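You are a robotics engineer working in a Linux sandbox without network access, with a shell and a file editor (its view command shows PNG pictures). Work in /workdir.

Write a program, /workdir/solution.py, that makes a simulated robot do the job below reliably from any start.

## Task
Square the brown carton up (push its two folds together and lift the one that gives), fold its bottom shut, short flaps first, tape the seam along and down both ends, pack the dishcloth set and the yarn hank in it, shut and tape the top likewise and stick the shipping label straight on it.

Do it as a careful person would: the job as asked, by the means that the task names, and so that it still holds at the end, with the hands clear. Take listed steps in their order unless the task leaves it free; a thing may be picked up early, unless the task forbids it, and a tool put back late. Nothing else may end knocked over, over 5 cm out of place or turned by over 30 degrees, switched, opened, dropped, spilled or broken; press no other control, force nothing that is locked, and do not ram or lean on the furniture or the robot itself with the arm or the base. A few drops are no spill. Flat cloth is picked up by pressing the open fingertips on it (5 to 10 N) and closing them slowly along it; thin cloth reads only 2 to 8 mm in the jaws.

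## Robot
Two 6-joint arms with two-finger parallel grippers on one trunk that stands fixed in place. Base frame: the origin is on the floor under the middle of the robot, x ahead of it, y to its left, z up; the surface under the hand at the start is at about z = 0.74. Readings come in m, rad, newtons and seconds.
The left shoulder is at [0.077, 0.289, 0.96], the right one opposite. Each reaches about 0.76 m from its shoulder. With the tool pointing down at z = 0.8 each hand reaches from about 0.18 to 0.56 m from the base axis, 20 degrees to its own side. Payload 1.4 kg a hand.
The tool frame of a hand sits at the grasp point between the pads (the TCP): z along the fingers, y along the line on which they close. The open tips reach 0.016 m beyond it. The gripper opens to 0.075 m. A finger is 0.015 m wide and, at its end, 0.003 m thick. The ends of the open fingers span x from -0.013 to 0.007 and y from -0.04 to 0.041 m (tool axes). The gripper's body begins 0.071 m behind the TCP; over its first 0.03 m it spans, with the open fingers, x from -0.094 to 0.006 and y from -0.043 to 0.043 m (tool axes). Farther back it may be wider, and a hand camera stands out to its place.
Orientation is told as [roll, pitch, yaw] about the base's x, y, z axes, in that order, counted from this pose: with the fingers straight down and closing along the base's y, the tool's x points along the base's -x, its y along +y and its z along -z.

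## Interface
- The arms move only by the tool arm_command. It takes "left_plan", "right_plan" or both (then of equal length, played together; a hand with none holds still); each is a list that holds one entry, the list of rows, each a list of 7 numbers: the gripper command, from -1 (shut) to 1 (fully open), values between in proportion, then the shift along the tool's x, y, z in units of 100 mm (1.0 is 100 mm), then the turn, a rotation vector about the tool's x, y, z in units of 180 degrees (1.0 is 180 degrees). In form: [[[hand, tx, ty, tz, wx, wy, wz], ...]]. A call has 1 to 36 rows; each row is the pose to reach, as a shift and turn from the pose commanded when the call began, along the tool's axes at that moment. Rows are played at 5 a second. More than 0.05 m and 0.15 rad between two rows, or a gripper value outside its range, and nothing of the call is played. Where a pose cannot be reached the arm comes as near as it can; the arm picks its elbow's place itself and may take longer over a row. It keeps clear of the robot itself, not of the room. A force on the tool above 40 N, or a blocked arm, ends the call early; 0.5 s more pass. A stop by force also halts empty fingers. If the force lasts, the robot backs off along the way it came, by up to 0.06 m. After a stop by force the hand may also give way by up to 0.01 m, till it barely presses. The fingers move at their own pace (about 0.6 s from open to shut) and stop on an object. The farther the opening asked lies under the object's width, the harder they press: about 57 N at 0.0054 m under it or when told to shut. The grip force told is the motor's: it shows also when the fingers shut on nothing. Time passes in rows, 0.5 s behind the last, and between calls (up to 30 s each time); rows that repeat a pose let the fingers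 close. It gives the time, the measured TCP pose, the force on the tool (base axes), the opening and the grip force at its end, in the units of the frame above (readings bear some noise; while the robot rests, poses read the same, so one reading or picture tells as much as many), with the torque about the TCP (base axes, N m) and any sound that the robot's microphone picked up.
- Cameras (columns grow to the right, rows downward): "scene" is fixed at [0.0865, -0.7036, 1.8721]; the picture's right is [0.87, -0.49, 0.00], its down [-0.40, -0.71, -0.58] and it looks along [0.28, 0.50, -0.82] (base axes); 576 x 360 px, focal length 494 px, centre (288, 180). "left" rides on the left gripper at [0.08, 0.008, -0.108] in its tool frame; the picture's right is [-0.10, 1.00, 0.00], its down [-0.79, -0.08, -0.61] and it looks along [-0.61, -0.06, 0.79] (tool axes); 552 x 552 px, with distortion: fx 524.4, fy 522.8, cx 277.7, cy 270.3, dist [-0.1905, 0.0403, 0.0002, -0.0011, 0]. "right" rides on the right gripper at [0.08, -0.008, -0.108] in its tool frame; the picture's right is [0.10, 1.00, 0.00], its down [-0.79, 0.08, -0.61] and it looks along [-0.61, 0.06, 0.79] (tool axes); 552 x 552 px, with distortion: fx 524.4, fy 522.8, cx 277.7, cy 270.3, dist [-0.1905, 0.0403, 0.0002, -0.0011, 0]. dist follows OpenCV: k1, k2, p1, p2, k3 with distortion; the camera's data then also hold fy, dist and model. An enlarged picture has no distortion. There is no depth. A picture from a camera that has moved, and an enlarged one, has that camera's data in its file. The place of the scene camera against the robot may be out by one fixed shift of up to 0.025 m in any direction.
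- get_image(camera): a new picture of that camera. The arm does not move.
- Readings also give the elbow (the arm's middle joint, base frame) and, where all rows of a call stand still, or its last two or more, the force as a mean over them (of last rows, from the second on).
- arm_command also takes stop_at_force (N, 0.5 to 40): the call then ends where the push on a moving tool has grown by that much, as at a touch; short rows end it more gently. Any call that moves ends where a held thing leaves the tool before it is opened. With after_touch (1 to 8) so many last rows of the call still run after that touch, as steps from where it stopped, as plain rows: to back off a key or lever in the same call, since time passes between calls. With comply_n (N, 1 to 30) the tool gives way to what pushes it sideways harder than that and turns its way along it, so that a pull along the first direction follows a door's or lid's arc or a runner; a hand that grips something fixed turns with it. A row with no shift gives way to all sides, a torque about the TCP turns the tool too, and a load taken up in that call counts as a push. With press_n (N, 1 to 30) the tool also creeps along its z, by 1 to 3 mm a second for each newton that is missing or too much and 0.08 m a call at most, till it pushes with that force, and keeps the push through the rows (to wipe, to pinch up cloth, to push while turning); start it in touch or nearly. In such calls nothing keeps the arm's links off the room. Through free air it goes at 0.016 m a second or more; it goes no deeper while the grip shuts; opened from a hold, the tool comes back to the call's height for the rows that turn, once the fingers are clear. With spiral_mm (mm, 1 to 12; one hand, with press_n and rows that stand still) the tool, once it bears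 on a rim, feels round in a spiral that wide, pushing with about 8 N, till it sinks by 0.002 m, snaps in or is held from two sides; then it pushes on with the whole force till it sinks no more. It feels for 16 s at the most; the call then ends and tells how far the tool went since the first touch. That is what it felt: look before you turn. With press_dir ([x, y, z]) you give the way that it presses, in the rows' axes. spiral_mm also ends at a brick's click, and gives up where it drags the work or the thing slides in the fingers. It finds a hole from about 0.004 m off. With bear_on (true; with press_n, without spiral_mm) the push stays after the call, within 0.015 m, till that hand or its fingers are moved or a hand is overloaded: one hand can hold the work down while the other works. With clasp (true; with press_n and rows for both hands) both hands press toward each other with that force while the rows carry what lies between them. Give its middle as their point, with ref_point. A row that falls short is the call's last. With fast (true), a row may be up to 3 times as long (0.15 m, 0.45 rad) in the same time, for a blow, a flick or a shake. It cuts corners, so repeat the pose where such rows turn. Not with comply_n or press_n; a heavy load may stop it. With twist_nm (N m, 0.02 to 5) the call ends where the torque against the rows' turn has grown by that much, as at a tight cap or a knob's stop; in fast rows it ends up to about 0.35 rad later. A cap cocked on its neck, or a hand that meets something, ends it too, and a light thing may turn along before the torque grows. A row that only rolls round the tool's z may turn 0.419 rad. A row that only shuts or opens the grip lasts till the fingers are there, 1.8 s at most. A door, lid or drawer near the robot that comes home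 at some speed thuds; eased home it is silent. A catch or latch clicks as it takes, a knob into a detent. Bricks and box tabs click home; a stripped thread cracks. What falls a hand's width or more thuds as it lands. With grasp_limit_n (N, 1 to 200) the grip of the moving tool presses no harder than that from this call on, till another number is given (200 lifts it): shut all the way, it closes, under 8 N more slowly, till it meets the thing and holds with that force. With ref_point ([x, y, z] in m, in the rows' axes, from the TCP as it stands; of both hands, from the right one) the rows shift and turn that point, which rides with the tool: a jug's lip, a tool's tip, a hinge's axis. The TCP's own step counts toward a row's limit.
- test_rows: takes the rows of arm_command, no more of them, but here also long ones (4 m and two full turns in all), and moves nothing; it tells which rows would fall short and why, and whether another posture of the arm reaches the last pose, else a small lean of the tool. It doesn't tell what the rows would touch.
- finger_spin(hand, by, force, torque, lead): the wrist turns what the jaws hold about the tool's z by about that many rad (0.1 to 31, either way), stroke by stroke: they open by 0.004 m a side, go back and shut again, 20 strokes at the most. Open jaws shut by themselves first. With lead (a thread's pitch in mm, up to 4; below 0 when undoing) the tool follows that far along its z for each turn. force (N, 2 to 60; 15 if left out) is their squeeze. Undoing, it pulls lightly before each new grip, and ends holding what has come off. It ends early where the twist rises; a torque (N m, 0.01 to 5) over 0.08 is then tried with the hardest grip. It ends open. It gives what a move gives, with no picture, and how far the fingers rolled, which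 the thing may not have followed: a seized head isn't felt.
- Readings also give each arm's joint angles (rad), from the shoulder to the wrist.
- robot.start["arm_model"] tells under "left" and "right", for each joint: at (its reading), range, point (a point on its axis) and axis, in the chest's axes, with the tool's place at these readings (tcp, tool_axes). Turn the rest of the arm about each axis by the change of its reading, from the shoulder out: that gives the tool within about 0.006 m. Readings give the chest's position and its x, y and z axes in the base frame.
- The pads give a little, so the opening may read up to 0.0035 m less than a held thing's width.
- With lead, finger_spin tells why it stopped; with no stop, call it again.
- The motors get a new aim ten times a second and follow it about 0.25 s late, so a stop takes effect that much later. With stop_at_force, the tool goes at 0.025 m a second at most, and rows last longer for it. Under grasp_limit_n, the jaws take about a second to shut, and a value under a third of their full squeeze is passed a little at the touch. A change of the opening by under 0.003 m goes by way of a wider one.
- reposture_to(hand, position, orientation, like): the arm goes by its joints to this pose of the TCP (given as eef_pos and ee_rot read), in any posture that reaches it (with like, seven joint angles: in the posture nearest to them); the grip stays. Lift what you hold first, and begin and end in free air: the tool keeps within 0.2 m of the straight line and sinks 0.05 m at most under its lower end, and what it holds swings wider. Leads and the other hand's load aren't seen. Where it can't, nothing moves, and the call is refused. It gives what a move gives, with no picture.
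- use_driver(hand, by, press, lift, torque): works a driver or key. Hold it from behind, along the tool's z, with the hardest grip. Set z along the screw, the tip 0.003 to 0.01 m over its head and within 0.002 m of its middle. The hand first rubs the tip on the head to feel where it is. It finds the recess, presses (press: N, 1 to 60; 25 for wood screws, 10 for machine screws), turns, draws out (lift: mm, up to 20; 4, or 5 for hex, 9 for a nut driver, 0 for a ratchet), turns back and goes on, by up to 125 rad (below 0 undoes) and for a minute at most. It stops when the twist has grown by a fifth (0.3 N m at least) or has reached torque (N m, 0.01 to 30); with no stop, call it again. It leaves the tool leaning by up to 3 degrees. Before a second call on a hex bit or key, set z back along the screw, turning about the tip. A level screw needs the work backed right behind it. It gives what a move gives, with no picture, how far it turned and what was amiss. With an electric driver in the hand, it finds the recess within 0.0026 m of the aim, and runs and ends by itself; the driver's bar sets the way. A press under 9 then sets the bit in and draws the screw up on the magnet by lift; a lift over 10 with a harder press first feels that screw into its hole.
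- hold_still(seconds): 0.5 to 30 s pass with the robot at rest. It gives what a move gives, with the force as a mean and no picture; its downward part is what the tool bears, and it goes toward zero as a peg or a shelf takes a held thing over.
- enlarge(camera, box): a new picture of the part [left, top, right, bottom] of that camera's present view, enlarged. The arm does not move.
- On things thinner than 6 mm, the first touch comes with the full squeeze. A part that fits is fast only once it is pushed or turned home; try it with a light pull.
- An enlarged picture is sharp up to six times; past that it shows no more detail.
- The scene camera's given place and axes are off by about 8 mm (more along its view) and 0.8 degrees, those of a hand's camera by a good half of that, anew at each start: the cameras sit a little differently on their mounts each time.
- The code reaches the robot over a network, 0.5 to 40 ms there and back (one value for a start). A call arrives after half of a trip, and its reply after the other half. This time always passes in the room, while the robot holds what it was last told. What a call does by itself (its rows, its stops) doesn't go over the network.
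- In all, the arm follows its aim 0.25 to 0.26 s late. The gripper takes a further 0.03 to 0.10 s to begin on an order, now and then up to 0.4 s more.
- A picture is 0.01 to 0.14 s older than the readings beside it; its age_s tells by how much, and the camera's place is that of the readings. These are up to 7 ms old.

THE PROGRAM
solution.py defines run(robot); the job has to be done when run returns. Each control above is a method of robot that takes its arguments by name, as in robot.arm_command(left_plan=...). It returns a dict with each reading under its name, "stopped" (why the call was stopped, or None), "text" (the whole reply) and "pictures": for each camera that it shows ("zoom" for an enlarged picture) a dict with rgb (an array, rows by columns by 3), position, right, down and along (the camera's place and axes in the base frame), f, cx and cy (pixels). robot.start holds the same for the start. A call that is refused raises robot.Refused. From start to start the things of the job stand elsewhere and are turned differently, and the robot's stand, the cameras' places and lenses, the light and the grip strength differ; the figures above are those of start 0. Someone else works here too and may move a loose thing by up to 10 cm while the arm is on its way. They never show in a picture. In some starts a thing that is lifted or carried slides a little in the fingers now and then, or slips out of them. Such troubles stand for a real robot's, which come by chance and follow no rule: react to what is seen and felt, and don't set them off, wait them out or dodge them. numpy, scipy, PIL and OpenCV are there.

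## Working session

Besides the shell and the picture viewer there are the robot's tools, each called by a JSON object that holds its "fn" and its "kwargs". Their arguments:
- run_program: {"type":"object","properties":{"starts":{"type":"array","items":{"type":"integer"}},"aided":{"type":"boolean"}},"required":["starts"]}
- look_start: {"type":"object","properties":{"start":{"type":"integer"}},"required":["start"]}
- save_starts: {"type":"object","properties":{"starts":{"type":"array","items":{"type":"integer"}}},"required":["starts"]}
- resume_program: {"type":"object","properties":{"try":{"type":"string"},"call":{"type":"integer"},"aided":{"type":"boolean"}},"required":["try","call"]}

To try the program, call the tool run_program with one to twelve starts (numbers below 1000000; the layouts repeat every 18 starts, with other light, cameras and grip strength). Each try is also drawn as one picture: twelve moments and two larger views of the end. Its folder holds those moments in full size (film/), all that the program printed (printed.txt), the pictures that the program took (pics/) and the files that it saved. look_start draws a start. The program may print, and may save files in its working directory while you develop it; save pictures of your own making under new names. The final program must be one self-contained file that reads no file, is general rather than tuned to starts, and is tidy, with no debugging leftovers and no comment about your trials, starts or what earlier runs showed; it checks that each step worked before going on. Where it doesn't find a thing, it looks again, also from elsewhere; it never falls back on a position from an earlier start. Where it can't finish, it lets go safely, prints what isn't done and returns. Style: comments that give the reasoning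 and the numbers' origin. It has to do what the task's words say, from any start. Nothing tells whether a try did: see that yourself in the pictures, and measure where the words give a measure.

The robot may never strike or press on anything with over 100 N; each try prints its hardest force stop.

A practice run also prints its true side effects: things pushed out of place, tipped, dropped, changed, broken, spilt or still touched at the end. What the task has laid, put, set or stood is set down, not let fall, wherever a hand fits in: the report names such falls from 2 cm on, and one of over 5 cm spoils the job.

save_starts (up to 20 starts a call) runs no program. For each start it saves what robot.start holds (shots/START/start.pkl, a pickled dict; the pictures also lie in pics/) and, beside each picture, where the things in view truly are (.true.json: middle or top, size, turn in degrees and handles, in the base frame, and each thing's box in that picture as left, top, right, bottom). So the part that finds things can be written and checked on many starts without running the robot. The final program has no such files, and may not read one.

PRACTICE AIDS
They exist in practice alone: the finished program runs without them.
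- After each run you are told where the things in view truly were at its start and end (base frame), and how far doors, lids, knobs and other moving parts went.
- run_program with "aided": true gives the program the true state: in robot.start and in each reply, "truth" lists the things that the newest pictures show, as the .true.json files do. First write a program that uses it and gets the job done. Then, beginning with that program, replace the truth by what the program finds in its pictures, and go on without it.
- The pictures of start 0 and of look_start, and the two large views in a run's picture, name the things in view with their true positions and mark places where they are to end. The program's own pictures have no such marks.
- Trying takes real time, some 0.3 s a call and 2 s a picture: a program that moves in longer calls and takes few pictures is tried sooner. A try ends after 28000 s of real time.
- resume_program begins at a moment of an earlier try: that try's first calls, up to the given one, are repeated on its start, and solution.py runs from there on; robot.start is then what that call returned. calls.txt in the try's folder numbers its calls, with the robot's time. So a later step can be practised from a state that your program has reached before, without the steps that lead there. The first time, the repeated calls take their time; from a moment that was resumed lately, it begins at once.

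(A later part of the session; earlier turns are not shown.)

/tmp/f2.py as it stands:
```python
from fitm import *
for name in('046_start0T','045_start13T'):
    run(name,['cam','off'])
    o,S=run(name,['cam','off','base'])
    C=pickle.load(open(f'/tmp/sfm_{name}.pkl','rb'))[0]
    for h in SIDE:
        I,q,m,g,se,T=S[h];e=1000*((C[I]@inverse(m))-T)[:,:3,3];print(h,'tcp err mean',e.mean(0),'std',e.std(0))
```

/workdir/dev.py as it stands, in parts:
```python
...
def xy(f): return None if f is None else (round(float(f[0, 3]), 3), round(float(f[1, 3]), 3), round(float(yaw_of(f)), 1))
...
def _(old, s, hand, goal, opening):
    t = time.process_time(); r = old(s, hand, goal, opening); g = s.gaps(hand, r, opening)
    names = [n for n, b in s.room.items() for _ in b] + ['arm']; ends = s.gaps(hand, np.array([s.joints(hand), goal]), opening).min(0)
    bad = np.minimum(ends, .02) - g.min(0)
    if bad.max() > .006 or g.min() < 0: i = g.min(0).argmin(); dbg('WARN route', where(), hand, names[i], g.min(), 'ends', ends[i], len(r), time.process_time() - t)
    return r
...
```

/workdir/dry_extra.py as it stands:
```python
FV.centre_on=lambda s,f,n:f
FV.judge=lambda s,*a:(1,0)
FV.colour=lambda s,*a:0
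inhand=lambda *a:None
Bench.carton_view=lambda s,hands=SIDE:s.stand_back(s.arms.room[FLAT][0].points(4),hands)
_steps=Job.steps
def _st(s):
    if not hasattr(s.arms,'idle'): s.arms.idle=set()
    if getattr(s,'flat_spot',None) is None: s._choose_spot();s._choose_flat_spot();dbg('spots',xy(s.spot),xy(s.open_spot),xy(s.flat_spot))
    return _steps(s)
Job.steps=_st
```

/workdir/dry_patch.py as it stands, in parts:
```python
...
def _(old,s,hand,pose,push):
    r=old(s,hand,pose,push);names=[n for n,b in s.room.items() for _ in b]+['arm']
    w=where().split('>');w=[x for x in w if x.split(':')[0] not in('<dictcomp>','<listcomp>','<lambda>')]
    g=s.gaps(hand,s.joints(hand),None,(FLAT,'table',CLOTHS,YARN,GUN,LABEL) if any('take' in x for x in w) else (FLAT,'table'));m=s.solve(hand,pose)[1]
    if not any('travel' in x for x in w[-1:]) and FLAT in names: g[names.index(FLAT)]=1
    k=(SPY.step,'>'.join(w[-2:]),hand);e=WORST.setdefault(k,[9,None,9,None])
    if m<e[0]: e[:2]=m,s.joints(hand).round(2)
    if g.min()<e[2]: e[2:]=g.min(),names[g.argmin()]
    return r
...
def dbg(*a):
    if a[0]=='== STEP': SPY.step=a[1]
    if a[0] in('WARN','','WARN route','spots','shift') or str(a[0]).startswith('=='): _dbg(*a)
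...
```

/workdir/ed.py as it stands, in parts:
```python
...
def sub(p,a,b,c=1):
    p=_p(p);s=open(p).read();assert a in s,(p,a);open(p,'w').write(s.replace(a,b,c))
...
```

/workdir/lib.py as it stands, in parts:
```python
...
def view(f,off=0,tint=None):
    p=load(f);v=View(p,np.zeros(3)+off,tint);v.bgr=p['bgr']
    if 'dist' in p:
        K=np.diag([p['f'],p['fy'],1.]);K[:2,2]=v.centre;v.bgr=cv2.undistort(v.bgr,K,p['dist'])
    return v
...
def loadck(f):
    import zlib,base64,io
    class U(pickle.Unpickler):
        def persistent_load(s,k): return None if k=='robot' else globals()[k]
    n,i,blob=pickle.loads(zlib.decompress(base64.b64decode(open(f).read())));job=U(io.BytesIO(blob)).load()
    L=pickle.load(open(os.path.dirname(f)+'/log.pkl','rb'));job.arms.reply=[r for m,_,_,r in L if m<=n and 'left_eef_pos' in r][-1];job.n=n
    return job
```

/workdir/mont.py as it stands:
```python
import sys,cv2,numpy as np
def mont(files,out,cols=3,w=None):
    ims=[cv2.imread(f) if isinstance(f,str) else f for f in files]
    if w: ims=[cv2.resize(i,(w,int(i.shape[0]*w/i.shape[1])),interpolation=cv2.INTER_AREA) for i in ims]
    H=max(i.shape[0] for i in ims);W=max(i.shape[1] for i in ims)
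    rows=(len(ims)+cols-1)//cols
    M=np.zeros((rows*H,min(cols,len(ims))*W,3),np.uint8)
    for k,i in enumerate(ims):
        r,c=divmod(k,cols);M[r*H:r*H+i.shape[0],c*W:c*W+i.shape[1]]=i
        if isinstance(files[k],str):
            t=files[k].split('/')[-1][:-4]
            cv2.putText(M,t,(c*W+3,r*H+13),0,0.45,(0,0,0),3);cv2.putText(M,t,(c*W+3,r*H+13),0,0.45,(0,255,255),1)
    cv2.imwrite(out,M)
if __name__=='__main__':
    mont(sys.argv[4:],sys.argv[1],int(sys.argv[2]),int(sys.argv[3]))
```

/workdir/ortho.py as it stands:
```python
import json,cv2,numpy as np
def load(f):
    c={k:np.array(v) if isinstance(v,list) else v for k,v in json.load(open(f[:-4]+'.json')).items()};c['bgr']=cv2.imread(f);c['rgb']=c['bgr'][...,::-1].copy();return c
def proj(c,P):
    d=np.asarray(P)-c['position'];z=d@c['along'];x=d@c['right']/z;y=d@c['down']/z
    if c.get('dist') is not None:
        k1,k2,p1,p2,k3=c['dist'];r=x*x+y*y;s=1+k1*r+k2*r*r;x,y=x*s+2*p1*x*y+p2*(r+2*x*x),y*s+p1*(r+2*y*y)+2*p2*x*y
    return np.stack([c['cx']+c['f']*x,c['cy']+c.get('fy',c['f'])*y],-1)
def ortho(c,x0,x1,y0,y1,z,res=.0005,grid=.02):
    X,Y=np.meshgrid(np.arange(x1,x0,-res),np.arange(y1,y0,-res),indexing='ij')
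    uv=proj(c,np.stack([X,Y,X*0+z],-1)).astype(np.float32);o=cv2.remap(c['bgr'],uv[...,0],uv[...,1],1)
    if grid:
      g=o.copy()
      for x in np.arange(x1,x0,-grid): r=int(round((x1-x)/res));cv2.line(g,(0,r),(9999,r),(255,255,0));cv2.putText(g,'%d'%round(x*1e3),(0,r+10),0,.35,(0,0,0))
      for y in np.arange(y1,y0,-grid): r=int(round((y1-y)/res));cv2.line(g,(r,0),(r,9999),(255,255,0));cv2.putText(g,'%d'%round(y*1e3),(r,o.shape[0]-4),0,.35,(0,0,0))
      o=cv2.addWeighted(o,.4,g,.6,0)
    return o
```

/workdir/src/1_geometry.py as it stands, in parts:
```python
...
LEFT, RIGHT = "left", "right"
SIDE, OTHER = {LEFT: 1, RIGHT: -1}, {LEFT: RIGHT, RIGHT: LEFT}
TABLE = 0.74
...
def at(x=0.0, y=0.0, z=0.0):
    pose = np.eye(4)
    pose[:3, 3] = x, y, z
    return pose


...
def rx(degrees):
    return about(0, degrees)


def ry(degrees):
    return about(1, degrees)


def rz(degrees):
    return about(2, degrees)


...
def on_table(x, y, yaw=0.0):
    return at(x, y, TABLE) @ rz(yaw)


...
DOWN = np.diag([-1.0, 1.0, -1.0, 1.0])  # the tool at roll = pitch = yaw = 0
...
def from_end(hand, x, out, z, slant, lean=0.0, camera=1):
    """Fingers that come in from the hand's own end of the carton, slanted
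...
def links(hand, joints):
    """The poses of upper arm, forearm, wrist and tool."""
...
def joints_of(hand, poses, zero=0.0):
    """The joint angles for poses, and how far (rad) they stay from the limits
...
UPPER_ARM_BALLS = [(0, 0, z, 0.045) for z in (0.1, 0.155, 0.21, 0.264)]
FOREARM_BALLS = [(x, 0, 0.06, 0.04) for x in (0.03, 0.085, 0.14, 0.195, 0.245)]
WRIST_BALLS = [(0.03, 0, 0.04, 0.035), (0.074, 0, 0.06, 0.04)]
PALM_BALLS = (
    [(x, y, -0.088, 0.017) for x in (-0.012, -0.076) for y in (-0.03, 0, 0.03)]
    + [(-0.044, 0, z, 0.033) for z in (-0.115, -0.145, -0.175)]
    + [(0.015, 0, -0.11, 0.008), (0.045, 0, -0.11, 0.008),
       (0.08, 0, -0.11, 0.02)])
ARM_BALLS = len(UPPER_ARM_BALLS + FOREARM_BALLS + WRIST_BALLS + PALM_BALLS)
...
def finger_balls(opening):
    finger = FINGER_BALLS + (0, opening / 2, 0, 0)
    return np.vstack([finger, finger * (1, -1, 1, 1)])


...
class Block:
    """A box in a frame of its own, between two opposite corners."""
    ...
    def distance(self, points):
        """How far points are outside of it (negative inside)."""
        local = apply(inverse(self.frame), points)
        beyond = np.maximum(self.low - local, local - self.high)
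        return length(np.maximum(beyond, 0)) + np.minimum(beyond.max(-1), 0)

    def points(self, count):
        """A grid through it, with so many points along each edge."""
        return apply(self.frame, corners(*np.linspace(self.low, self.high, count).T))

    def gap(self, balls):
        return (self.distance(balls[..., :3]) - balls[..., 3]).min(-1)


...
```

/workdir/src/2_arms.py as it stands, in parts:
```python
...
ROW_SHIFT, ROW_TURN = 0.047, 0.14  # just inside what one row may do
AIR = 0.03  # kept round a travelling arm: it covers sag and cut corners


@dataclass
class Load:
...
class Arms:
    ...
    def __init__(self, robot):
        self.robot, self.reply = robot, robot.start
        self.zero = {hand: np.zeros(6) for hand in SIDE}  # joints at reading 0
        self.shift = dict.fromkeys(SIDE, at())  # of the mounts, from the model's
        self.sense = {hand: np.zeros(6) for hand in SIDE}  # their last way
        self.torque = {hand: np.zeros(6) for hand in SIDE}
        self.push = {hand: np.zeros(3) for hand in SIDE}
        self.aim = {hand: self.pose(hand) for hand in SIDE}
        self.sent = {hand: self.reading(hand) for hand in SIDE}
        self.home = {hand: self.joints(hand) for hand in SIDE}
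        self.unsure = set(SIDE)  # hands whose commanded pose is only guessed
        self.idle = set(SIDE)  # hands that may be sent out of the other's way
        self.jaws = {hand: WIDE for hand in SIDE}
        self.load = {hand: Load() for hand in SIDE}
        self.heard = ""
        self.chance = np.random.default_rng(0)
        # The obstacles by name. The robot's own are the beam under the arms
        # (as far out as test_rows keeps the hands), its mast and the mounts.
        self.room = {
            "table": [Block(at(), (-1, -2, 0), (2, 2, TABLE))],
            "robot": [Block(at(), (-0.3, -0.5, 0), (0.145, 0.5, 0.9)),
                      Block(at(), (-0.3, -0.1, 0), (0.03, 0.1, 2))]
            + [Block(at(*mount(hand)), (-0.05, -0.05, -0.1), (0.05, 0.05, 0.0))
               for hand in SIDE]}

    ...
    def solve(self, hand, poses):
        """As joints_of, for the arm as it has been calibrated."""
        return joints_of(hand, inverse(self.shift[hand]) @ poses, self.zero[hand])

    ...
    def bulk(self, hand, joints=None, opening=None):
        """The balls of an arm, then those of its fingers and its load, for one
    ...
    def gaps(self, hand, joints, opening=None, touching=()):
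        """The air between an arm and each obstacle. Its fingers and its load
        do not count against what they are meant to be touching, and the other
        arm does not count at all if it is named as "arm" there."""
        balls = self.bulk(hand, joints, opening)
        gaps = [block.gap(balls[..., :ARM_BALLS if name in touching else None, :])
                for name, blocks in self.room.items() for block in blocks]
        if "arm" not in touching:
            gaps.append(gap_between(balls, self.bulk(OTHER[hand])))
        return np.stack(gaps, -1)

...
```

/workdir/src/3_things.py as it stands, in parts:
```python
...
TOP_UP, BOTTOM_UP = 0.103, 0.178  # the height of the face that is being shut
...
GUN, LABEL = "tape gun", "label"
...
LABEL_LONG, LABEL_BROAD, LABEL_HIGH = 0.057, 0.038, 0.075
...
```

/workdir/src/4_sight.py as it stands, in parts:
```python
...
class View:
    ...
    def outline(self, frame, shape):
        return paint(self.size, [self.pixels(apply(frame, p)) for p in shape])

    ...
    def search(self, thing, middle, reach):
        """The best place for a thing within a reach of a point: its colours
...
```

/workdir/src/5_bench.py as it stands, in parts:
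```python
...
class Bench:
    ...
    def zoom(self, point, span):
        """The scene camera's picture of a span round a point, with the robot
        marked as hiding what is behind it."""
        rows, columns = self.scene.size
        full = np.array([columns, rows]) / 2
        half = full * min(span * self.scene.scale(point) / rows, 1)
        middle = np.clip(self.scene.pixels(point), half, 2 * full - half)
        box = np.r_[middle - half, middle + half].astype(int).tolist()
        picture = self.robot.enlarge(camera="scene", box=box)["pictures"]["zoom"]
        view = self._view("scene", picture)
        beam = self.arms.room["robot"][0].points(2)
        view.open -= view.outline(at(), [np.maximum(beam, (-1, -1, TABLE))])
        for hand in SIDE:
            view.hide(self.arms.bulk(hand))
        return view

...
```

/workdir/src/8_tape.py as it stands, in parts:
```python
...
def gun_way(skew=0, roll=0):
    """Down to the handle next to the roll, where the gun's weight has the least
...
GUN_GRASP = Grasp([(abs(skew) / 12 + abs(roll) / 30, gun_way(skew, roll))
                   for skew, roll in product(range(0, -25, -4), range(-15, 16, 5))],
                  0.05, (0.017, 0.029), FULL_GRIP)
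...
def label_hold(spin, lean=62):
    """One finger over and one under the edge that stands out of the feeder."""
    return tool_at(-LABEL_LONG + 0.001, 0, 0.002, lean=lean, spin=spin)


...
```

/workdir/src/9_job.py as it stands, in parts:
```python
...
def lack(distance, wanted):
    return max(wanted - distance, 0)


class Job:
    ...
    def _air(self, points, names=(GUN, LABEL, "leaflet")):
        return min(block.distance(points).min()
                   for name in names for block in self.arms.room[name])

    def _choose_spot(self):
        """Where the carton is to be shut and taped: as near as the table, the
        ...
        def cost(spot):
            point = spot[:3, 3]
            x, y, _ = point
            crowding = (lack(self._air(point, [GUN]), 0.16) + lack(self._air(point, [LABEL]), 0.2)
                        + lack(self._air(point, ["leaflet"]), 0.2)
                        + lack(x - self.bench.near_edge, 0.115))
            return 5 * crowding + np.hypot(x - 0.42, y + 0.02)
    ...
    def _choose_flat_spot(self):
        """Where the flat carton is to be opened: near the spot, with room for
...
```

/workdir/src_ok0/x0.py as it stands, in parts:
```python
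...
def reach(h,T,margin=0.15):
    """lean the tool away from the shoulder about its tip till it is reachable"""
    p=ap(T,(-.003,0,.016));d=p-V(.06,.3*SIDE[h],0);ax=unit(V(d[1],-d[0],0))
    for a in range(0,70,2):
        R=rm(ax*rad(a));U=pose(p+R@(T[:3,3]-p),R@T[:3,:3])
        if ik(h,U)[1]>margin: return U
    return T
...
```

```bash
cd /workdir && echo $PYTHONPATH; cat > /tmp/a1.py <<'E'
import sys;sys.path.insert(0,'/workdir')
from lib import *
job=loadck('runs/063_start14/ck6');a=job.arms;b=job.bench
for roll in (-15,-10,-5,0,5,10,15,20,25):
    P=b.place[GUN]@np.array(gun_way(0,roll));q,m=a.solve(RIGHT,P);B=a.bulk(RIGHT,q,.05);d=a.room['robot'][0].distance(B[...,:3])-B[...,3]
    print(roll,m,d.min(1),d.argmin(1),B[1,d[1].argmin()], (B[1,:,2]-B[1,:,3]).min()-TABLE)
print(ARM_BALLS)
for spin in (90,-90):
  for lean in (62,55,48,40):
    P=np.array([b.place[LABEL]@at(x,0,LABEL_HIGH+z)@label_hold(spin,lean) for x,z in((-.035,.06),(-.035,0),(0,0))]);q,m=a.solve(RIGHT,P);B=a.bulk(RIGHT,q,.03);d=a.room['robot'][0].distance(B[...,:3])-B[...,3]
    print(spin,lean,m,d.min(1),d.argmin(1),q[1])
E
python3 /tmp/a1.py
```

```text
-15 [0.59 0.45] [0.027 0.01 ] [33 33] [ 0.169 -0.221  0.817  0.014] -0.004732695934617226
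-10 [0.505 0.377] [0.017 0.006] [33 33] [ 0.165 -0.222  0.814  0.014] -0.0028176562655883863
-5 [0.422 0.305] [0.008 0.002] [33 33] [ 0.161 -0.223  0.811  0.014] -0.0007142817802866519
0 [0.34  0.232] [-0.002 -0.002] [33 33] [ 0.157 -0.224  0.808  0.014] 0.0015614195714026557
5 [0.26 0.16] [-0.011 -0.006] [33 33] [ 0.153 -0.224  0.804  0.014] -0.0007142817802867629
10 [0.182 0.089] [-0.02  -0.009] [33 33] [ 0.15  -0.225  0.8    0.014] -0.0028176562655883863
15 [0.107 0.019] [-0.029 -0.012] [33 19] [ 0.161 -0.236  0.913  0.033] -0.004732695934617004
20 [ 0.037 -0.05 ] [-0.037 -0.023] [33 19] [ 0.149 -0.239  0.909  0.033] -0.006444826179158758
25 [-0.025 -0.117] [-0.045 -0.029] [16 19] [ 0.137 -0.242  0.904  0.033] -0.007941016654240296
23
90 62 [0.182 0.161 0.24 ] [0.06  0.015 0.032] [19  8  8] [ 0.578  0.486  2.893 -1.081  2.357 -1.009]
90 55 [0.263 0.205 0.287] [0.08  0.041 0.058] [22  8  8] [ 0.536  0.318  2.849 -0.758  2.26  -0.956]
90 48 [0.352 0.269 0.355] [0.091 0.067 0.084] [22  8  8] [ 0.49   0.209  2.785 -0.489  2.159 -0.926]
90 40 [0.458 0.357 0.45 ] [0.105 0.091 0.113] [22 22  0] [ 0.435  0.144  2.697 -0.234  2.044 -0.915]
-90 62 [-0.082 -0.297 -0.072] [ 0.039 -0.009 -0.004] [19  8  8] [ 0.19   0.782  3.14  -1.796  2.044  1.847]
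-90 55 [ 0.019 -0.057  0.064] [0.059 0.016 0.025] [19  8  8] [ 0.153  0.364  3.111 -1.229  1.979  1.878]
-90 48 [0.127 0.016 0.137] [0.08  0.041 0.053] [19  8  8] [ 0.115  0.102  3.038 -0.779  1.912  1.896]
-90 40 [0.15  0.126 0.206] [0.089 0.064 0.085] [14 19  8] [ 0.072 -0.026  2.928 -0.414  1.839  1.904]
```

```bash
cd /workdir && tail -22 runs/063_start14/out.txt | cut -c1-220; ls exp; grep "STEP" runs/063_start14/out.txt; python3 - <<'E'
import pickle
L=pickle.load(open('runs/063_start14/log.pkl','rb'))
for n,name,w,r in L[-12:]:
    if 'out of reach' in r['text']: print(n,r['right_eef_pos'],r['right_ee_rot'],[l for l in r['text'].split('\n') if 'out of reach' in l])
E
```

```text
[270] !! >tape:2141>take_gun:1839>take:1387>_run:415>_run:415>_run:415>_run:406 right hand out of reac row 1 (row 1: the arm would meet the robot's body; short by 0.042 m and 0.017 rad)
[271] !! 1>take_gun:1839>take:1387>_run:415>_run:415>_run:415>_run:415>_run:406 right hand out of reac row 1 (row 1: the arm would meet the robot's body; short by 0.024 m and 0.0 rad)
[272] !! n:1839>take:1387>_run:415>_run:415>_run:415>_run:415>_run:415>_run:406 right hand out of reac row 1 (row 1: the arm would meet the robot's body; short by 0.024 m and 0.0 rad)
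[273] !! ke:1387>_run:415>_run:415>_run:415>_run:415>_run:415>_run:415>_run:406 right hand out of reac row 1 (row 1: the arm would meet the robot's body; short by 0.024 m and 0.0 rad)
[273] SETBACK tape:2141>take_gun:1839>take:1387 the robot is in its own way T mid(.399,-0.022,.866,49.9) fw[.349,-0.081,.866]-40 t90 wall 90 b[90,90,90,90] t[1,-,1,1]
[280] carton (0.408, -0.024, 49.8) [] iou 0.961 T mid(.405,-0.027,.866,50.3) fw[.356,-0.085,.866]-40 t90 wall 90 b[87,87,52,52] t[1,0,1,1]
[282] confirm 0.96 seen 0.97
[283] hold [0.001 0.07  0.036] T mid(.406,-0.021,.866,47.9) fw[.354,-0.078,.866]-42 t90 wall 90 b[87,87,56,55] t[1,0,1,1]
[284] hold [0.001 0.07  0.01 ] T mid(.405,-0.022,.866,47.9) fw[.353,-0.079,.866]-42 t90 wall 90 b[90,90,90,88] t[1,0,2,1]
[285] hold [-0.005  0.07   0.006] T mid(.406,-0.021,.866,47.9) fw[.354,-0.078,.866]-42 t90 wall 90 b[90,90,90,90] t[1,0,1,2]
[285]  choose _best_way:1357 r [0.333, (0.036, 0.0, -4.0)] spare 0.25 gap 0.009 robot 0.0s
[286] !! 010>tape:2141>take_gun:1839>take:1385>line_up:1371>travel:560>_run:406 right hand out of reac row 20 (row 20: the arm would meet the robot's body; short by 0.006 m and 0.017 rad)
[287] find tape gun hand (0.219, -0.276, -76.2) ('T', [0.217, -0.269, 0.769], -76.2, 0, '')
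[288] !! 9>attempt:2019>attempt:2010>tape:2141>take_gun:1839>take:1387>_run:406 right hand out of reac row 1 (row 1: the arm would meet the robot's body; short by 0.006 m and 0.017 rad)
[289] !! :2019>attempt:2010>tape:2141>take_gun:1839>take:1387>_run:415>_run:406 right hand out of reac row 1 (row 1: the arm would meet the robot's body; short by 0.015 m and 0.017 rad)
[290] !! empt:2010>tape:2141>take_gun:1839>take:1387>_run:415>_run:415>_run:406 right hand out of reac row 1 (row 1: the arm would meet the robot's body; short by 0.025 m and 0.017 rad)
[291] !! >tape:2141>take_gun:1839>take:1387>_run:415>_run:415>_run:415>_run:406 right hand out of reac row 1 (row 1: the arm would meet the robot's body; short by 0.033 m and 0.017 rad)
[292] !! 1>take_gun:1839>take:1387>_run:415>_run:415>_run:415>_run:415>_run:406 right hand out of reac row 1 (row 1: the arm would meet the robot's body; short by 0.044 m and 0.017 rad)
[293] !! n:1839>take:1387>_run:415>_run:415>_run:415>_run:415>_run:415>_run:406 right hand out of reac row 1 (row 1: the arm would meet the robot's body; short by 0.026 m and 0.0 rad)
[294] !! ke:1387>_run:415>_run:415>_run:415>_run:415>_run:415>_run:415>_run:406 right hand out of reac row 1 (row 1: the arm would meet the robot's body; short by 0.025 m and 0.0 rad)
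[294] SETBACK tape:2141>take_gun:1839>take:1387 the robot is in its own way T mid(.406,-0.022,.866,47.7) fw[.354,-0.078,.866]-42 t90 wall 90 b[90,90,90,90] t[1,-,1,1]
[294] == FAILED Setback('the robot is in its own way') T mid(.406,-0.022,.866,47.7) fw[.354,-0.078,.866]-42 t90 wall 90 b[90,90,90,90] t[1,-,1,1] 
c1.py
e1.py
e10.py
e11.py
e12.py
e13.py
e14.py
e15.py
e16.py
e2.py
e3.py
e4.py
e5.py
e6.py
e7.py
e8.py
e9.py
f1.py
f2.py
[0] == STEP 0 finding the things t 0.0 cpu 0
[104] == STEP 1 laying the flat carton ready t 184.7 cpu 24
[138] == STEP 2 squaring the carton up t 254.5 cpu 30
[173] == STEP 3 turning it bottom up t 330.8 cpu 32
[186] == STEP 4 folding the bottom's short flaps t 369.0 cpu 36
[195] == STEP 5 folding the bottom's long flaps t 394.5 cpu 37
[226] == STEP 6 turning the carton for the gun t 457.8 cpu 40
[238] == STEP 7 taping the bottom t 493.9 cpu 43
286 [0.2349, -0.3074, 0.8315] [-0.059, 0.211, 1.728] ["right hand out of reach, approached as far as the arm can: row 20 (row 20: the arm would meet the robot's body; short by 0.006 m and 0.017 rad)"]
288 [0.2344, -0.3075, 0.8311] [-0.056, 0.213, 1.73] ["right hand out of reach, approached as far as the arm can: row 1 (row 1: the arm would meet the robot's body; short by 0.006 m and 0.017 rad)"]
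289 [0.2344, -0.3076, 0.8311] [-0.054, 0.213, 1.73] ["right hand out of reach, approached as far as the arm can: row 1 (row 1: the arm would meet the robot's body; short by 0.015 m and 0.017 rad)"]
290 [0.2342, -0.3078, 0.8312] [-0.054, 0.213, 1.73] ["right hand out of reach, approached as far as the arm can: row 1 (row 1: the arm would meet the robot's body; short by 0.025 m and 0.017 rad)"]
291 [0.2342, -0.3078, 0.8312] [-0.054, 0.213, 1.73] ["right hand out of reach, approached as far as the arm can: row 1 (row 1: the arm would meet the robot's body; short by 0.033 m and 0.017 rad)"]
292 [0.2342, -0.3078, 0.8311] [-0.054, 0.213, 1.73] ["right hand out of reach, approached as far as the arm can: row 1 (row 1: the arm would meet the robot's body; short by 0.044 m and 0.017 rad)"]
293 [0.2341, -0.3079, 0.8311] [-0.054, 0.213, 1.73] ["right hand out of reach, approached as far as the arm can: row 1 (row 1: the arm would meet the robot's body; short by 0.026 m and 0.0 rad)"]
294 [0.2341, -0.3079, 0.8311] [-0.054, 0.213, 1.73] ["right hand out of reach, approached as far as the arm can: row 1 (row 1: the arm would meet the robot's body; short by 0.025 m and 0.0 rad)"]
```

```bash
cd /workdir && cat exp/f2.py | head -50; grep -n "test_rows" -r exp | head
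```

```text
def ends(self):
    a,b=self.arms,self.bench
    for hand in SIDE:
        a.travel(hand,b.carton@from_end(hand,0,.17,H_+.0,35,10,-1),WIDE);b.look(hand)
H_=BOTTOM_UP
Job.turn_top_up=ends
exp/e15.py:3:    r=b.call('test_rows',**{h+'_plan':[[[float(b.g[h] if g is None else g),*((I@T)[:3,3]*10).tolist(),*(rv((I@T)[:3,:3])/np.pi).tolist()] for T in Ts]]})
```

```bash
cd /workdir && cat > /tmp/a1.py <<'E'
from lib import *
B=Block(at(),(-0.3,-.5,0),(.157,.5,.9))
def bulk(hand,q,o):
    return np.concatenate(list(map(place_balls,links(hand,q),(UPPER_ARM_BALLS,FOREARM_BALLS,WRIST_BALLS,[*PALM_BALLS,*finger_balls(o)]))),-2)
R=[]
for d in sorted(glob.glob('runs/0[56]*')):
    if not os.path.exists(d+'/log.pkl'): continue
    seen=set()
    for n,name,w,r in pickle.load(open(d+'/log.pkl','rb')):
        if 'left_eef_pos' not in r: continue
        for h in SIDE:
            ro,p,y=np.degrees(r[h+'_ee_rot']);P=at(*r[h+'_eef_pos'])@rz(y)@ry(p)@rx(ro)@DOWN
            b=bulk(h,joints_of(h,P)[0],r[h+'_gripper_width']);g=B.distance(b[:,:3])-b[:,3]
            st=bool(re.search(h+" hand out of reach.*robot's body",r['text']))
            if (st or g.min()<.004) and (st,h,g.argmin()) not in seen: seen.add((st,h,g.argmin()));print(d[5:],n,h,'STOP' if st else 'ok','%.3f'%g.min(),g.argmin(),b[g.argmin()],w[-40:])
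E
python3 /tmp/a1.py
```

```text
061_start0 411 right ok -0.022 22 [0.155 0.004 0.896 0.02 ] tape:1970>lay:1780>roll:1763>_run:386
062_start2 107 left STOP 0.061 23 [0.222 0.345 0.895 0.004] ocate:1101>peer:1083>travel:526>_run:387
062_start2 139 left STOP 0.009 22 [0.186 0.215 0.858 0.02 ] :2014>lay_ready:2007>slide:1485>_run:387
062_start6 354 left STOP -0.005 38 [ 0.162 -0.066  0.902  0.011] ke:1332>line_up:1317>travel:526>_run:387
062_start6 356 left ok -0.005 38 [ 0.163 -0.066  0.902  0.011] 3>stand_back:1071>travel:522>_anchor:469
063_start14 244 right STOP 0.002 33 [ 0.173 -0.212  0.883  0.014] ke:1385>line_up:1371>travel:560>_run:406
063_start14 253 right ok -0.000 33 [ 0.171 -0.217  0.88   0.014] t:2016>let_go:2024>back_off:428>_run:406
063_start16 436 right ok -0.006 22 [0.171 0.006 0.901 0.02 ] 10>tape:2142>lay:1910>roll:1892>_run:406
063_start17 406 left ok -0.008 22 [0.169 0.155 0.881 0.02 ] turn:2125>bring:2120>carry:1715>_run:406
063_start17 438 right ok -0.013 22 [0.164 0.016 0.894 0.02 ] 10>tape:2142>lay:1910>roll:1892>_run:406
```

```bash
cd /workdir && for d in runs/061_start0 runs/063_start1[067]; do echo "## $d"; sed -n '/STEP 18/,$p' $d/out.txt | cut -c1-150; done; cat > /tmp/a1.py <<'E'
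from lib import *
for spin in (90,-90):
  for yaw in (-30,-15,0,15,30,45,57):
    top=on_table(.42,-.02,yaw)@at(z=TOP_UP);o=[]
    for d in (90,-90):
      place=top@at(-.026)@rz(d)
      q,m=joints_of(RIGHT,[place@at(x,0,z)@label_hold(spin,58) for x,z in((0,.018),(-.09,.05))]);o+=[m,q[0].round(2)]
    print(spin,yaw,*o)
E
python3 /tmp/a1.py
```

```text
## runs/061_start0
## runs/063_start10
[479] == STEP 18 sticking the label on t 1014.2 cpu 85
[479]  choose stick:1941 r [-90.0] spare 0.50 gap 0.009 tape gun 0.0s
[479]  choose _best_way:1357 r [0.0, (-0.056, 0.0, 90.0)] spare 0.64 gap 0.009 tape gun 0.0s
[481] find label hand (0.537, -0.463, -0.4) ('T', [0.536, -0.463, 0.815], -90.1, 0, '')
[482] reach label [ 0.001 -0.001  0.002]
[483] take label 0.0004 (0.537, -0.463, -0.4) ('T', [0.538, -0.463, 0.823], -90.1, 0, '')
[486] peeled ('T', [0.502, -0.46, 0.851], -91.1, 41, '')
[486] WARN route attempt:2010>label:2155>stick:1951>travel:559 right label -0.0053 ends -0.0085 21 0.8652
[489] over ('T', [0.388, -0.037, 0.907], -2.1, 44, '') [ 0.387 -0.073  0.945]
[493] laid ('T', [0.387, -0.024, 0.856], -2.1, 1, '')
[498] left ('T', [0.387, -0.027, 0.845], -2.1, 0, '')
[507] carton (0.417, -0.016, -2.3) [] iou 0.971 T mid(.416,-0.019,.792,-2.6) fw[.493,-0.022,.792]-93 t90 wall 90 b[90,90,90,90] t[90,90,90,90]
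[507] == DONE t 1066.1 T mid(.416,-0.019,.792,-2.6) fw[.493,-0.022,.792]-93 t90 wall 90 b[90,90,90,90] t[90,90,90,90]
## runs/063_start16
[463] == STEP 18 sticking the label on t 1026.5 cpu 82
[463]  choose stick:1941 r [-90.0] spare 0.17 gap 0.015 tape gun 0.0s
[463]  choose _best_way:1357 r [0.0, (-0.056, 0.0, 90.0)] spare 0.17 gap 0.015 tape gun 0.0s
[465] find label hand (0.523, -0.316, -3.6) ('T', [0.522, -0.316, 0.815], -93.6, 0, '')
[466] reach label [ 0.001 -0.001 -0.   ]
[467] take label 0.0003 (0.523, -0.316, -3.6) ('T', [0.525, -0.316, 0.823], -93.6, 0, '')
[470] peeled ('T', [0.489, -0.313, 0.854], -93.6, 40, '')
[474] over ('T', [0.392, -0.029, 0.907], -4.6, 46, '') [ 0.39  -0.072  0.945]
[478] laid ('T', [0.39, -0.016, 0.855], -3.6, 0, '')
[483] left ('T', [0.389, -0.019, 0.845], -3.6, 0, '')
[493] carton (0.42, -0.011, -3.7) [] iou 0.942 T mid(.418,-0.016,.792,-3.1) fw[.495,-0.021,.792]-93 t90 wall 90 b[90,90,90,90] t[90,90,90,90]
[493] == DONE t 1085.8 T mid(.418,-0.016,.792,-3.1) fw[.495,-0.021,.792]-93 t90 wall 90 b[90,90,90,90] t[90,90,90,90]
## runs/063_start17
[490] == STEP 18 sticking the label on t 1053.3 cpu 91
[490] WARN choose stick:1941 r [-90.0] spare -0.36 gap 0.005 carton 0.0s
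[490] WARN choose _best_way:1357 r [0.0, (-0.056, 0.0, 90.0)] spare -0.36 gap 0.005 carton 0.0s
[492] find label hand (0.528, -0.213, -28.8) ('T', [0.524, -0.207, 0.815], -120.9, 0, '')
[492] WARN reach attempt:2010>label:2155>stick:1946>take:1387 right [ 0.62  0.29  2.41 -0.22  2.5   2.09] -0.0306
[493] reach label [0.004 0.007 0.005]
[494] take label 0.0003 (0.528, -0.213, -28.8) ('T', [0.527, -0.209, 0.826], -117.9, 5, '')
[494] WARN reach attempt:2010>label:2155>stick:1948 right [ 0.52  0.47  2.45 -0.55  2.42  2.12] -0.0596
[497] peeled ('T', [0.491, -0.202, 0.856], -114.9, 40, '')
[497] WARN route attempt:2010>label:2155>stick:1951>travel:559 right label -0.0008 ends -0.0085 29 1.1496
[500] over ('T', [0.38, -0.001, 0.905], -0.9, 45, '') [ 0.376 -0.038  0.944]
[504] laid ('T', [0.378, 0.012, 0.856], -0.9, 2, '')
[509] left ('T', [0.377, 0.009, 0.845], -0.9, 0, '')
[519] carton (0.415, 0.006, 7.5) [] iou 0.978 T mid(.414,.006,.792,7.4) fw[.49,.016,.792]-83 t90 wall 90 b[90,-,90,90] t[90,90,90,90]
[519] == DONE t 1107.4 T mid(.414,.006,.792,7.4) fw[.49,.016,.792]-83 t90 wall 90 b[90,-,90,90] t[90,90,90,90]
90 -30 [0.253 0.109] [ 0.62  0.2   2.71 -0.75  1.21 -1.81] [-1.744 -2.629] [0.75 1.53 0.24 2.37 1.82 1.41]
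90 -15 [-0.09  -0.469] [ 0.42  0.22  2.6  -0.47  0.85 -2.15] [-1.578 -2.413] [0.83 1.52 0.24 2.34 1.97 1.3 ]
90 0 [-0.588 -1.037] [ 0.28  0.33  2.33  0.06  0.62 -2.65] [-1.313 -2.076] [0.9  1.51 0.24 2.29 2.13 1.17]
90 15 [-0.977 -0.549] [0.21 0.56 1.93 0.74 0.56 3.04] [-0.949 -1.621] [0.97 1.5  0.24 2.2  2.27 1.02]
90 30 [-0.496 -0.245] [0.18 0.84 1.46 1.33 0.64 2.55] [-0.541 -1.051] [1.03 1.48 0.24 2.08 2.41 0.81]
90 45 [-0.287 -0.747] [0.2  1.16 0.88 1.82 0.79 2.25] [-0.128 -0.56 ] [1.08 1.25 0.65 1.66 2.52 0.51]
90 57 [-0.707 -0.916] [0.23 1.49 0.24 2.24 0.91 2.08] [ 0.427 -0.086] [1.1  0.92 1.28 1.11 2.57 0.2 ]
-90 -30 [0.554 0.384] [ 0.35  0.32  2.5  -0.56  0.99  1.15] [-1.548 -2.457] [ 0.88  1.53  0.24  2.38  1.71 -1.66]
-90 -15 [0.707 0.573] [ 0.25  0.42  2.26 -0.2   0.74  0.82] [-1.232 -2.107] [ 0.96  1.52  0.24  2.36  1.87 -1.76]
-90 0 [0.56  0.524] [0.22 0.59 1.9  0.32 0.59 0.39] [-0.828 -1.644] [ 1.02  1.51  0.24  2.33  2.03 -1.88]
-90 15 [0.525 0.084] [ 0.22  0.84  1.42  0.95  0.56 -0.08] [-0.729 -1.074] [ 1.08  1.5   0.24  2.26  2.19 -2.03]
-90 30 [-0.086 -0.552] [ 0.24  1.22  0.71  1.62  0.62 -0.5 ] [-0.314 -0.751] [ 1.12  1.18  0.84  1.85  2.35 -2.23]
-90 45 [-0.533 -1.02 ] [ 0.29  1.48  0.24  2.07  0.73 -0.79] [-0.477 -0.269] [ 1.14  0.86  1.43  1.35  2.49 -2.54]
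-90 57 [-0.842 -1.489] [ 0.34  1.5   0.24  2.18  0.83 -0.97] [-0.839 -0.459] [ 1.13  0.63  1.81  0.9   2.57 -2.9 ]
```

```bash
cd /workdir && cat ed.py && cat > /tmp/e.py <<'E'
from ed import *
sub(2,'''        # The obstacles by name. The robot's own are the beam under the arms
        # (as far out as test_rows keeps the hands), its mast and the mounts.
        self.room = {
            "table": [Block(at(), (-1, -2, 0), (2, 2, TABLE))],
            "robot": [Block(at(), (-0.3, -0.5, 0), (0.145, 0.5, 0.9)),
                      Block(at(), (-0.3, -0.1, 0), (0.03, 0.1, 2))]
''','''        # The obstacles by name. The robot's own are its mast and the arms' mounts.
        self.room = {
            "table": [Block(at(), (-1, -2, 0), (2, 2, TABLE))],
            "robot": [Block(at(), (-0.3, -0.1, 0), (0.03, 0.1, 2))]
''')
sub(2,'''AIR = 0.03  # kept round a travelling arm: it covers sag and cut corners
''','''AIR = 0.03  # kept round a travelling arm: it covers sag and cut corners
# The beam under the arms, as far out as test_rows keeps the hands from it.
BEAM = Block(at(), (-0.3, -0.5, TABLE), (0.16, 0.5, 0.9))
''')
sub(2,'''        if "arm" not in touching:
''','''        # The robot goes by its readings when it keeps clear of itself.
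        read = self.bulk(hand, joints - self.zero[hand], opening)
        gaps.append(BEAM.gap(read - np.r_[self.shift[hand][:3, 3], 0]))
        if "arm" not in touching:
''')
sub(5,'''        beam = self.arms.room["robot"][0].points(2)
        view.open -= view.outline(at(), [np.maximum(beam, (-1, -1, TABLE))])
''','''        view.open -= view.outline(at(-0.015), [BEAM.points(2)])
''')
sub(8,"product(range(0, -25, -4), range(-15, 16, 5))","product(range(0, -25, -4), range(-20, 6, 5))")
sub(9,'''                        + lack(self._air(point, ["leaflet"]), 0.2)
''','''                        + lack(self._air(point, ["leaflet"]), 0.18) + lack(x, 0.42) / 2
''')
E
python3 /tmp/e.py; sed -i "s/for _ in b\] + \['arm'\]/for _ in b] + ['beam', 'arm']/" dev.py; sed -i "s/for _ in b\]+\['arm'\]/for _ in b]+['beam','arm']/" dry_patch.py
cat >> dry_extra.py <<'E'
_steps2=Job.steps
def _st2(s):
    if len(s.arms.room['robot'])==4: del s.arms.room['robot'][0];s._choose_spot();s._choose_flat_spot();dbg('spots',xy(s.spot),xy(s.open_spot),xy(s.flat_spot))
    return _steps2(s)
Job.steps=_st2
E
cat > /tmp/a1.py <<'E'
from lib import *
for yaw in (0,-20,-30,-35,-40,-45):
  top=on_table(.42,-.02,yaw-3)@at(z=TOP_UP)
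  place=top@at(-.026)@rz(90)
  print(yaw,joints_of(RIGHT,[place@at(x,0,z)@label_hold(90,58) for x,z in((0,.1),(0,.018),(-.045,.033),(-.06,.07),(-.09,.05))])[1],
    [ (lean,joints_of(LEFT,[top@from_end(LEFT,-.026,y,r,25,lean,camera=-1) for y,r in((.1,.09),(.03,0),(-.04,0))])[1].min().round(2)) for lean in (0,10,20,30)])
E
python3 /tmp/a1.py
```

```text
import glob
def _p(p): return glob.glob(f'/workdir/src/{p}_*.py')[0] if isinstance(p,int) else p
def sub(p,a,b,c=1):
    p=_p(p);s=open(p).read();assert a in s,(p,a);open(p,'w').write(s.replace(a,b,c))
def cut(p,a,b,new):
    p=_p(p);s=open(p).read();i=s.index(a);j=s.index(b,i) if b else len(s);open(p,'w').write(s[:i]+new+s[j:])
def add(p,new): open(_p(p),'a').write(new)
0 [-0.474 -0.474 -0.713 -0.805 -1.004] [(0, np.float64(0.46)), (10, np.float64(0.7)), (20, np.float64(0.93)), (30, np.float64(0.9))]
-20 [ 0.108  0.108  0.013 -0.03  -0.138] [(0, np.float64(0.15)), (10, np.float64(0.45)), (20, np.float64(0.53)), (30, np.float64(0.53))]
-30 [0.31  0.31  0.189 0.216 0.087] [(0, np.float64(-0.06)), (10, np.float64(0.28)), (20, np.float64(0.3)), (30, np.float64(0.3))]
-35 [0.399 0.338 0.181 0.203 0.063] [(0, np.float64(-0.21)), (10, np.float64(0.19)), (20, np.float64(0.19)), (30, np.float64(0.19))]
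-40 [0.483 0.355 0.193 0.211 0.067] [(0, np.float64(-0.39)), (10, np.float64(0.08)), (20, np.float64(0.09)), (30, np.float64(0.07))]
-45 [0.511 0.386 0.225 0.239 0.097] [(0, np.float64(-0.42)), (10, np.float64(-0.05)), (20, np.float64(-0.02)), (30, np.float64(-0.04))]
```

```bash
cd /workdir && for s in 10 16 17; do ls runs/063_start$s/pics/*.png | tail -12 | xargs -n1 basename | tr '\n' ' '; echo; done; rm -f v/a.png; python3 mont.py 3 480 $(for s in 10 16 17; do ls runs/063_start$s/pics/*zoom.png | tail -4 | sed -n '1p;2p;4p'; done)
```

```text
520_zoom.png 529_zoom.png 532_right.png 536_right.png 537_zoom.png 539_right.png 540_zoom.png 543_right.png 544_zoom.png 548_right.png 549_zoom.png 559_zoom.png 
503_zoom.png 511_zoom.png 514_right.png 519_right.png 520_zoom.png 523_right.png 524_zoom.png 527_right.png 528_zoom.png 532_right.png 533_zoom.png 543_zoom.png 
531_zoom.png 540_zoom.png 543_right.png 547_right.png 548_zoom.png 550_right.png 551_zoom.png 554_right.png 555_zoom.png 559_right.png 560_zoom.png 571_zoom.png Traceback (most recent call last):
  File "/workdir/mont.py", line 15, in <module>
    mont(sys.argv[4:],sys.argv[1],int(sys.argv[2]),int(sys.argv[3]))
                                                   ~~~^^^^^^^^^^^^^
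ValueError: invalid literal for int() with base 10: 'runs/063_start10/pics/540_zoom.png'
```

View /workdir/v/a.png

```text
The path /workdir/v/a.png does not exist. Please provide a valid path.
```

```bash
cd /workdir && python3 mont.py v/a.png 3 440 $(for s in 10 16 17; do ls runs/063_start$s/pics/*zoom.png | tail -4 | sed -n '1p;2p;4p'; done)
```

```text
(no output)
```

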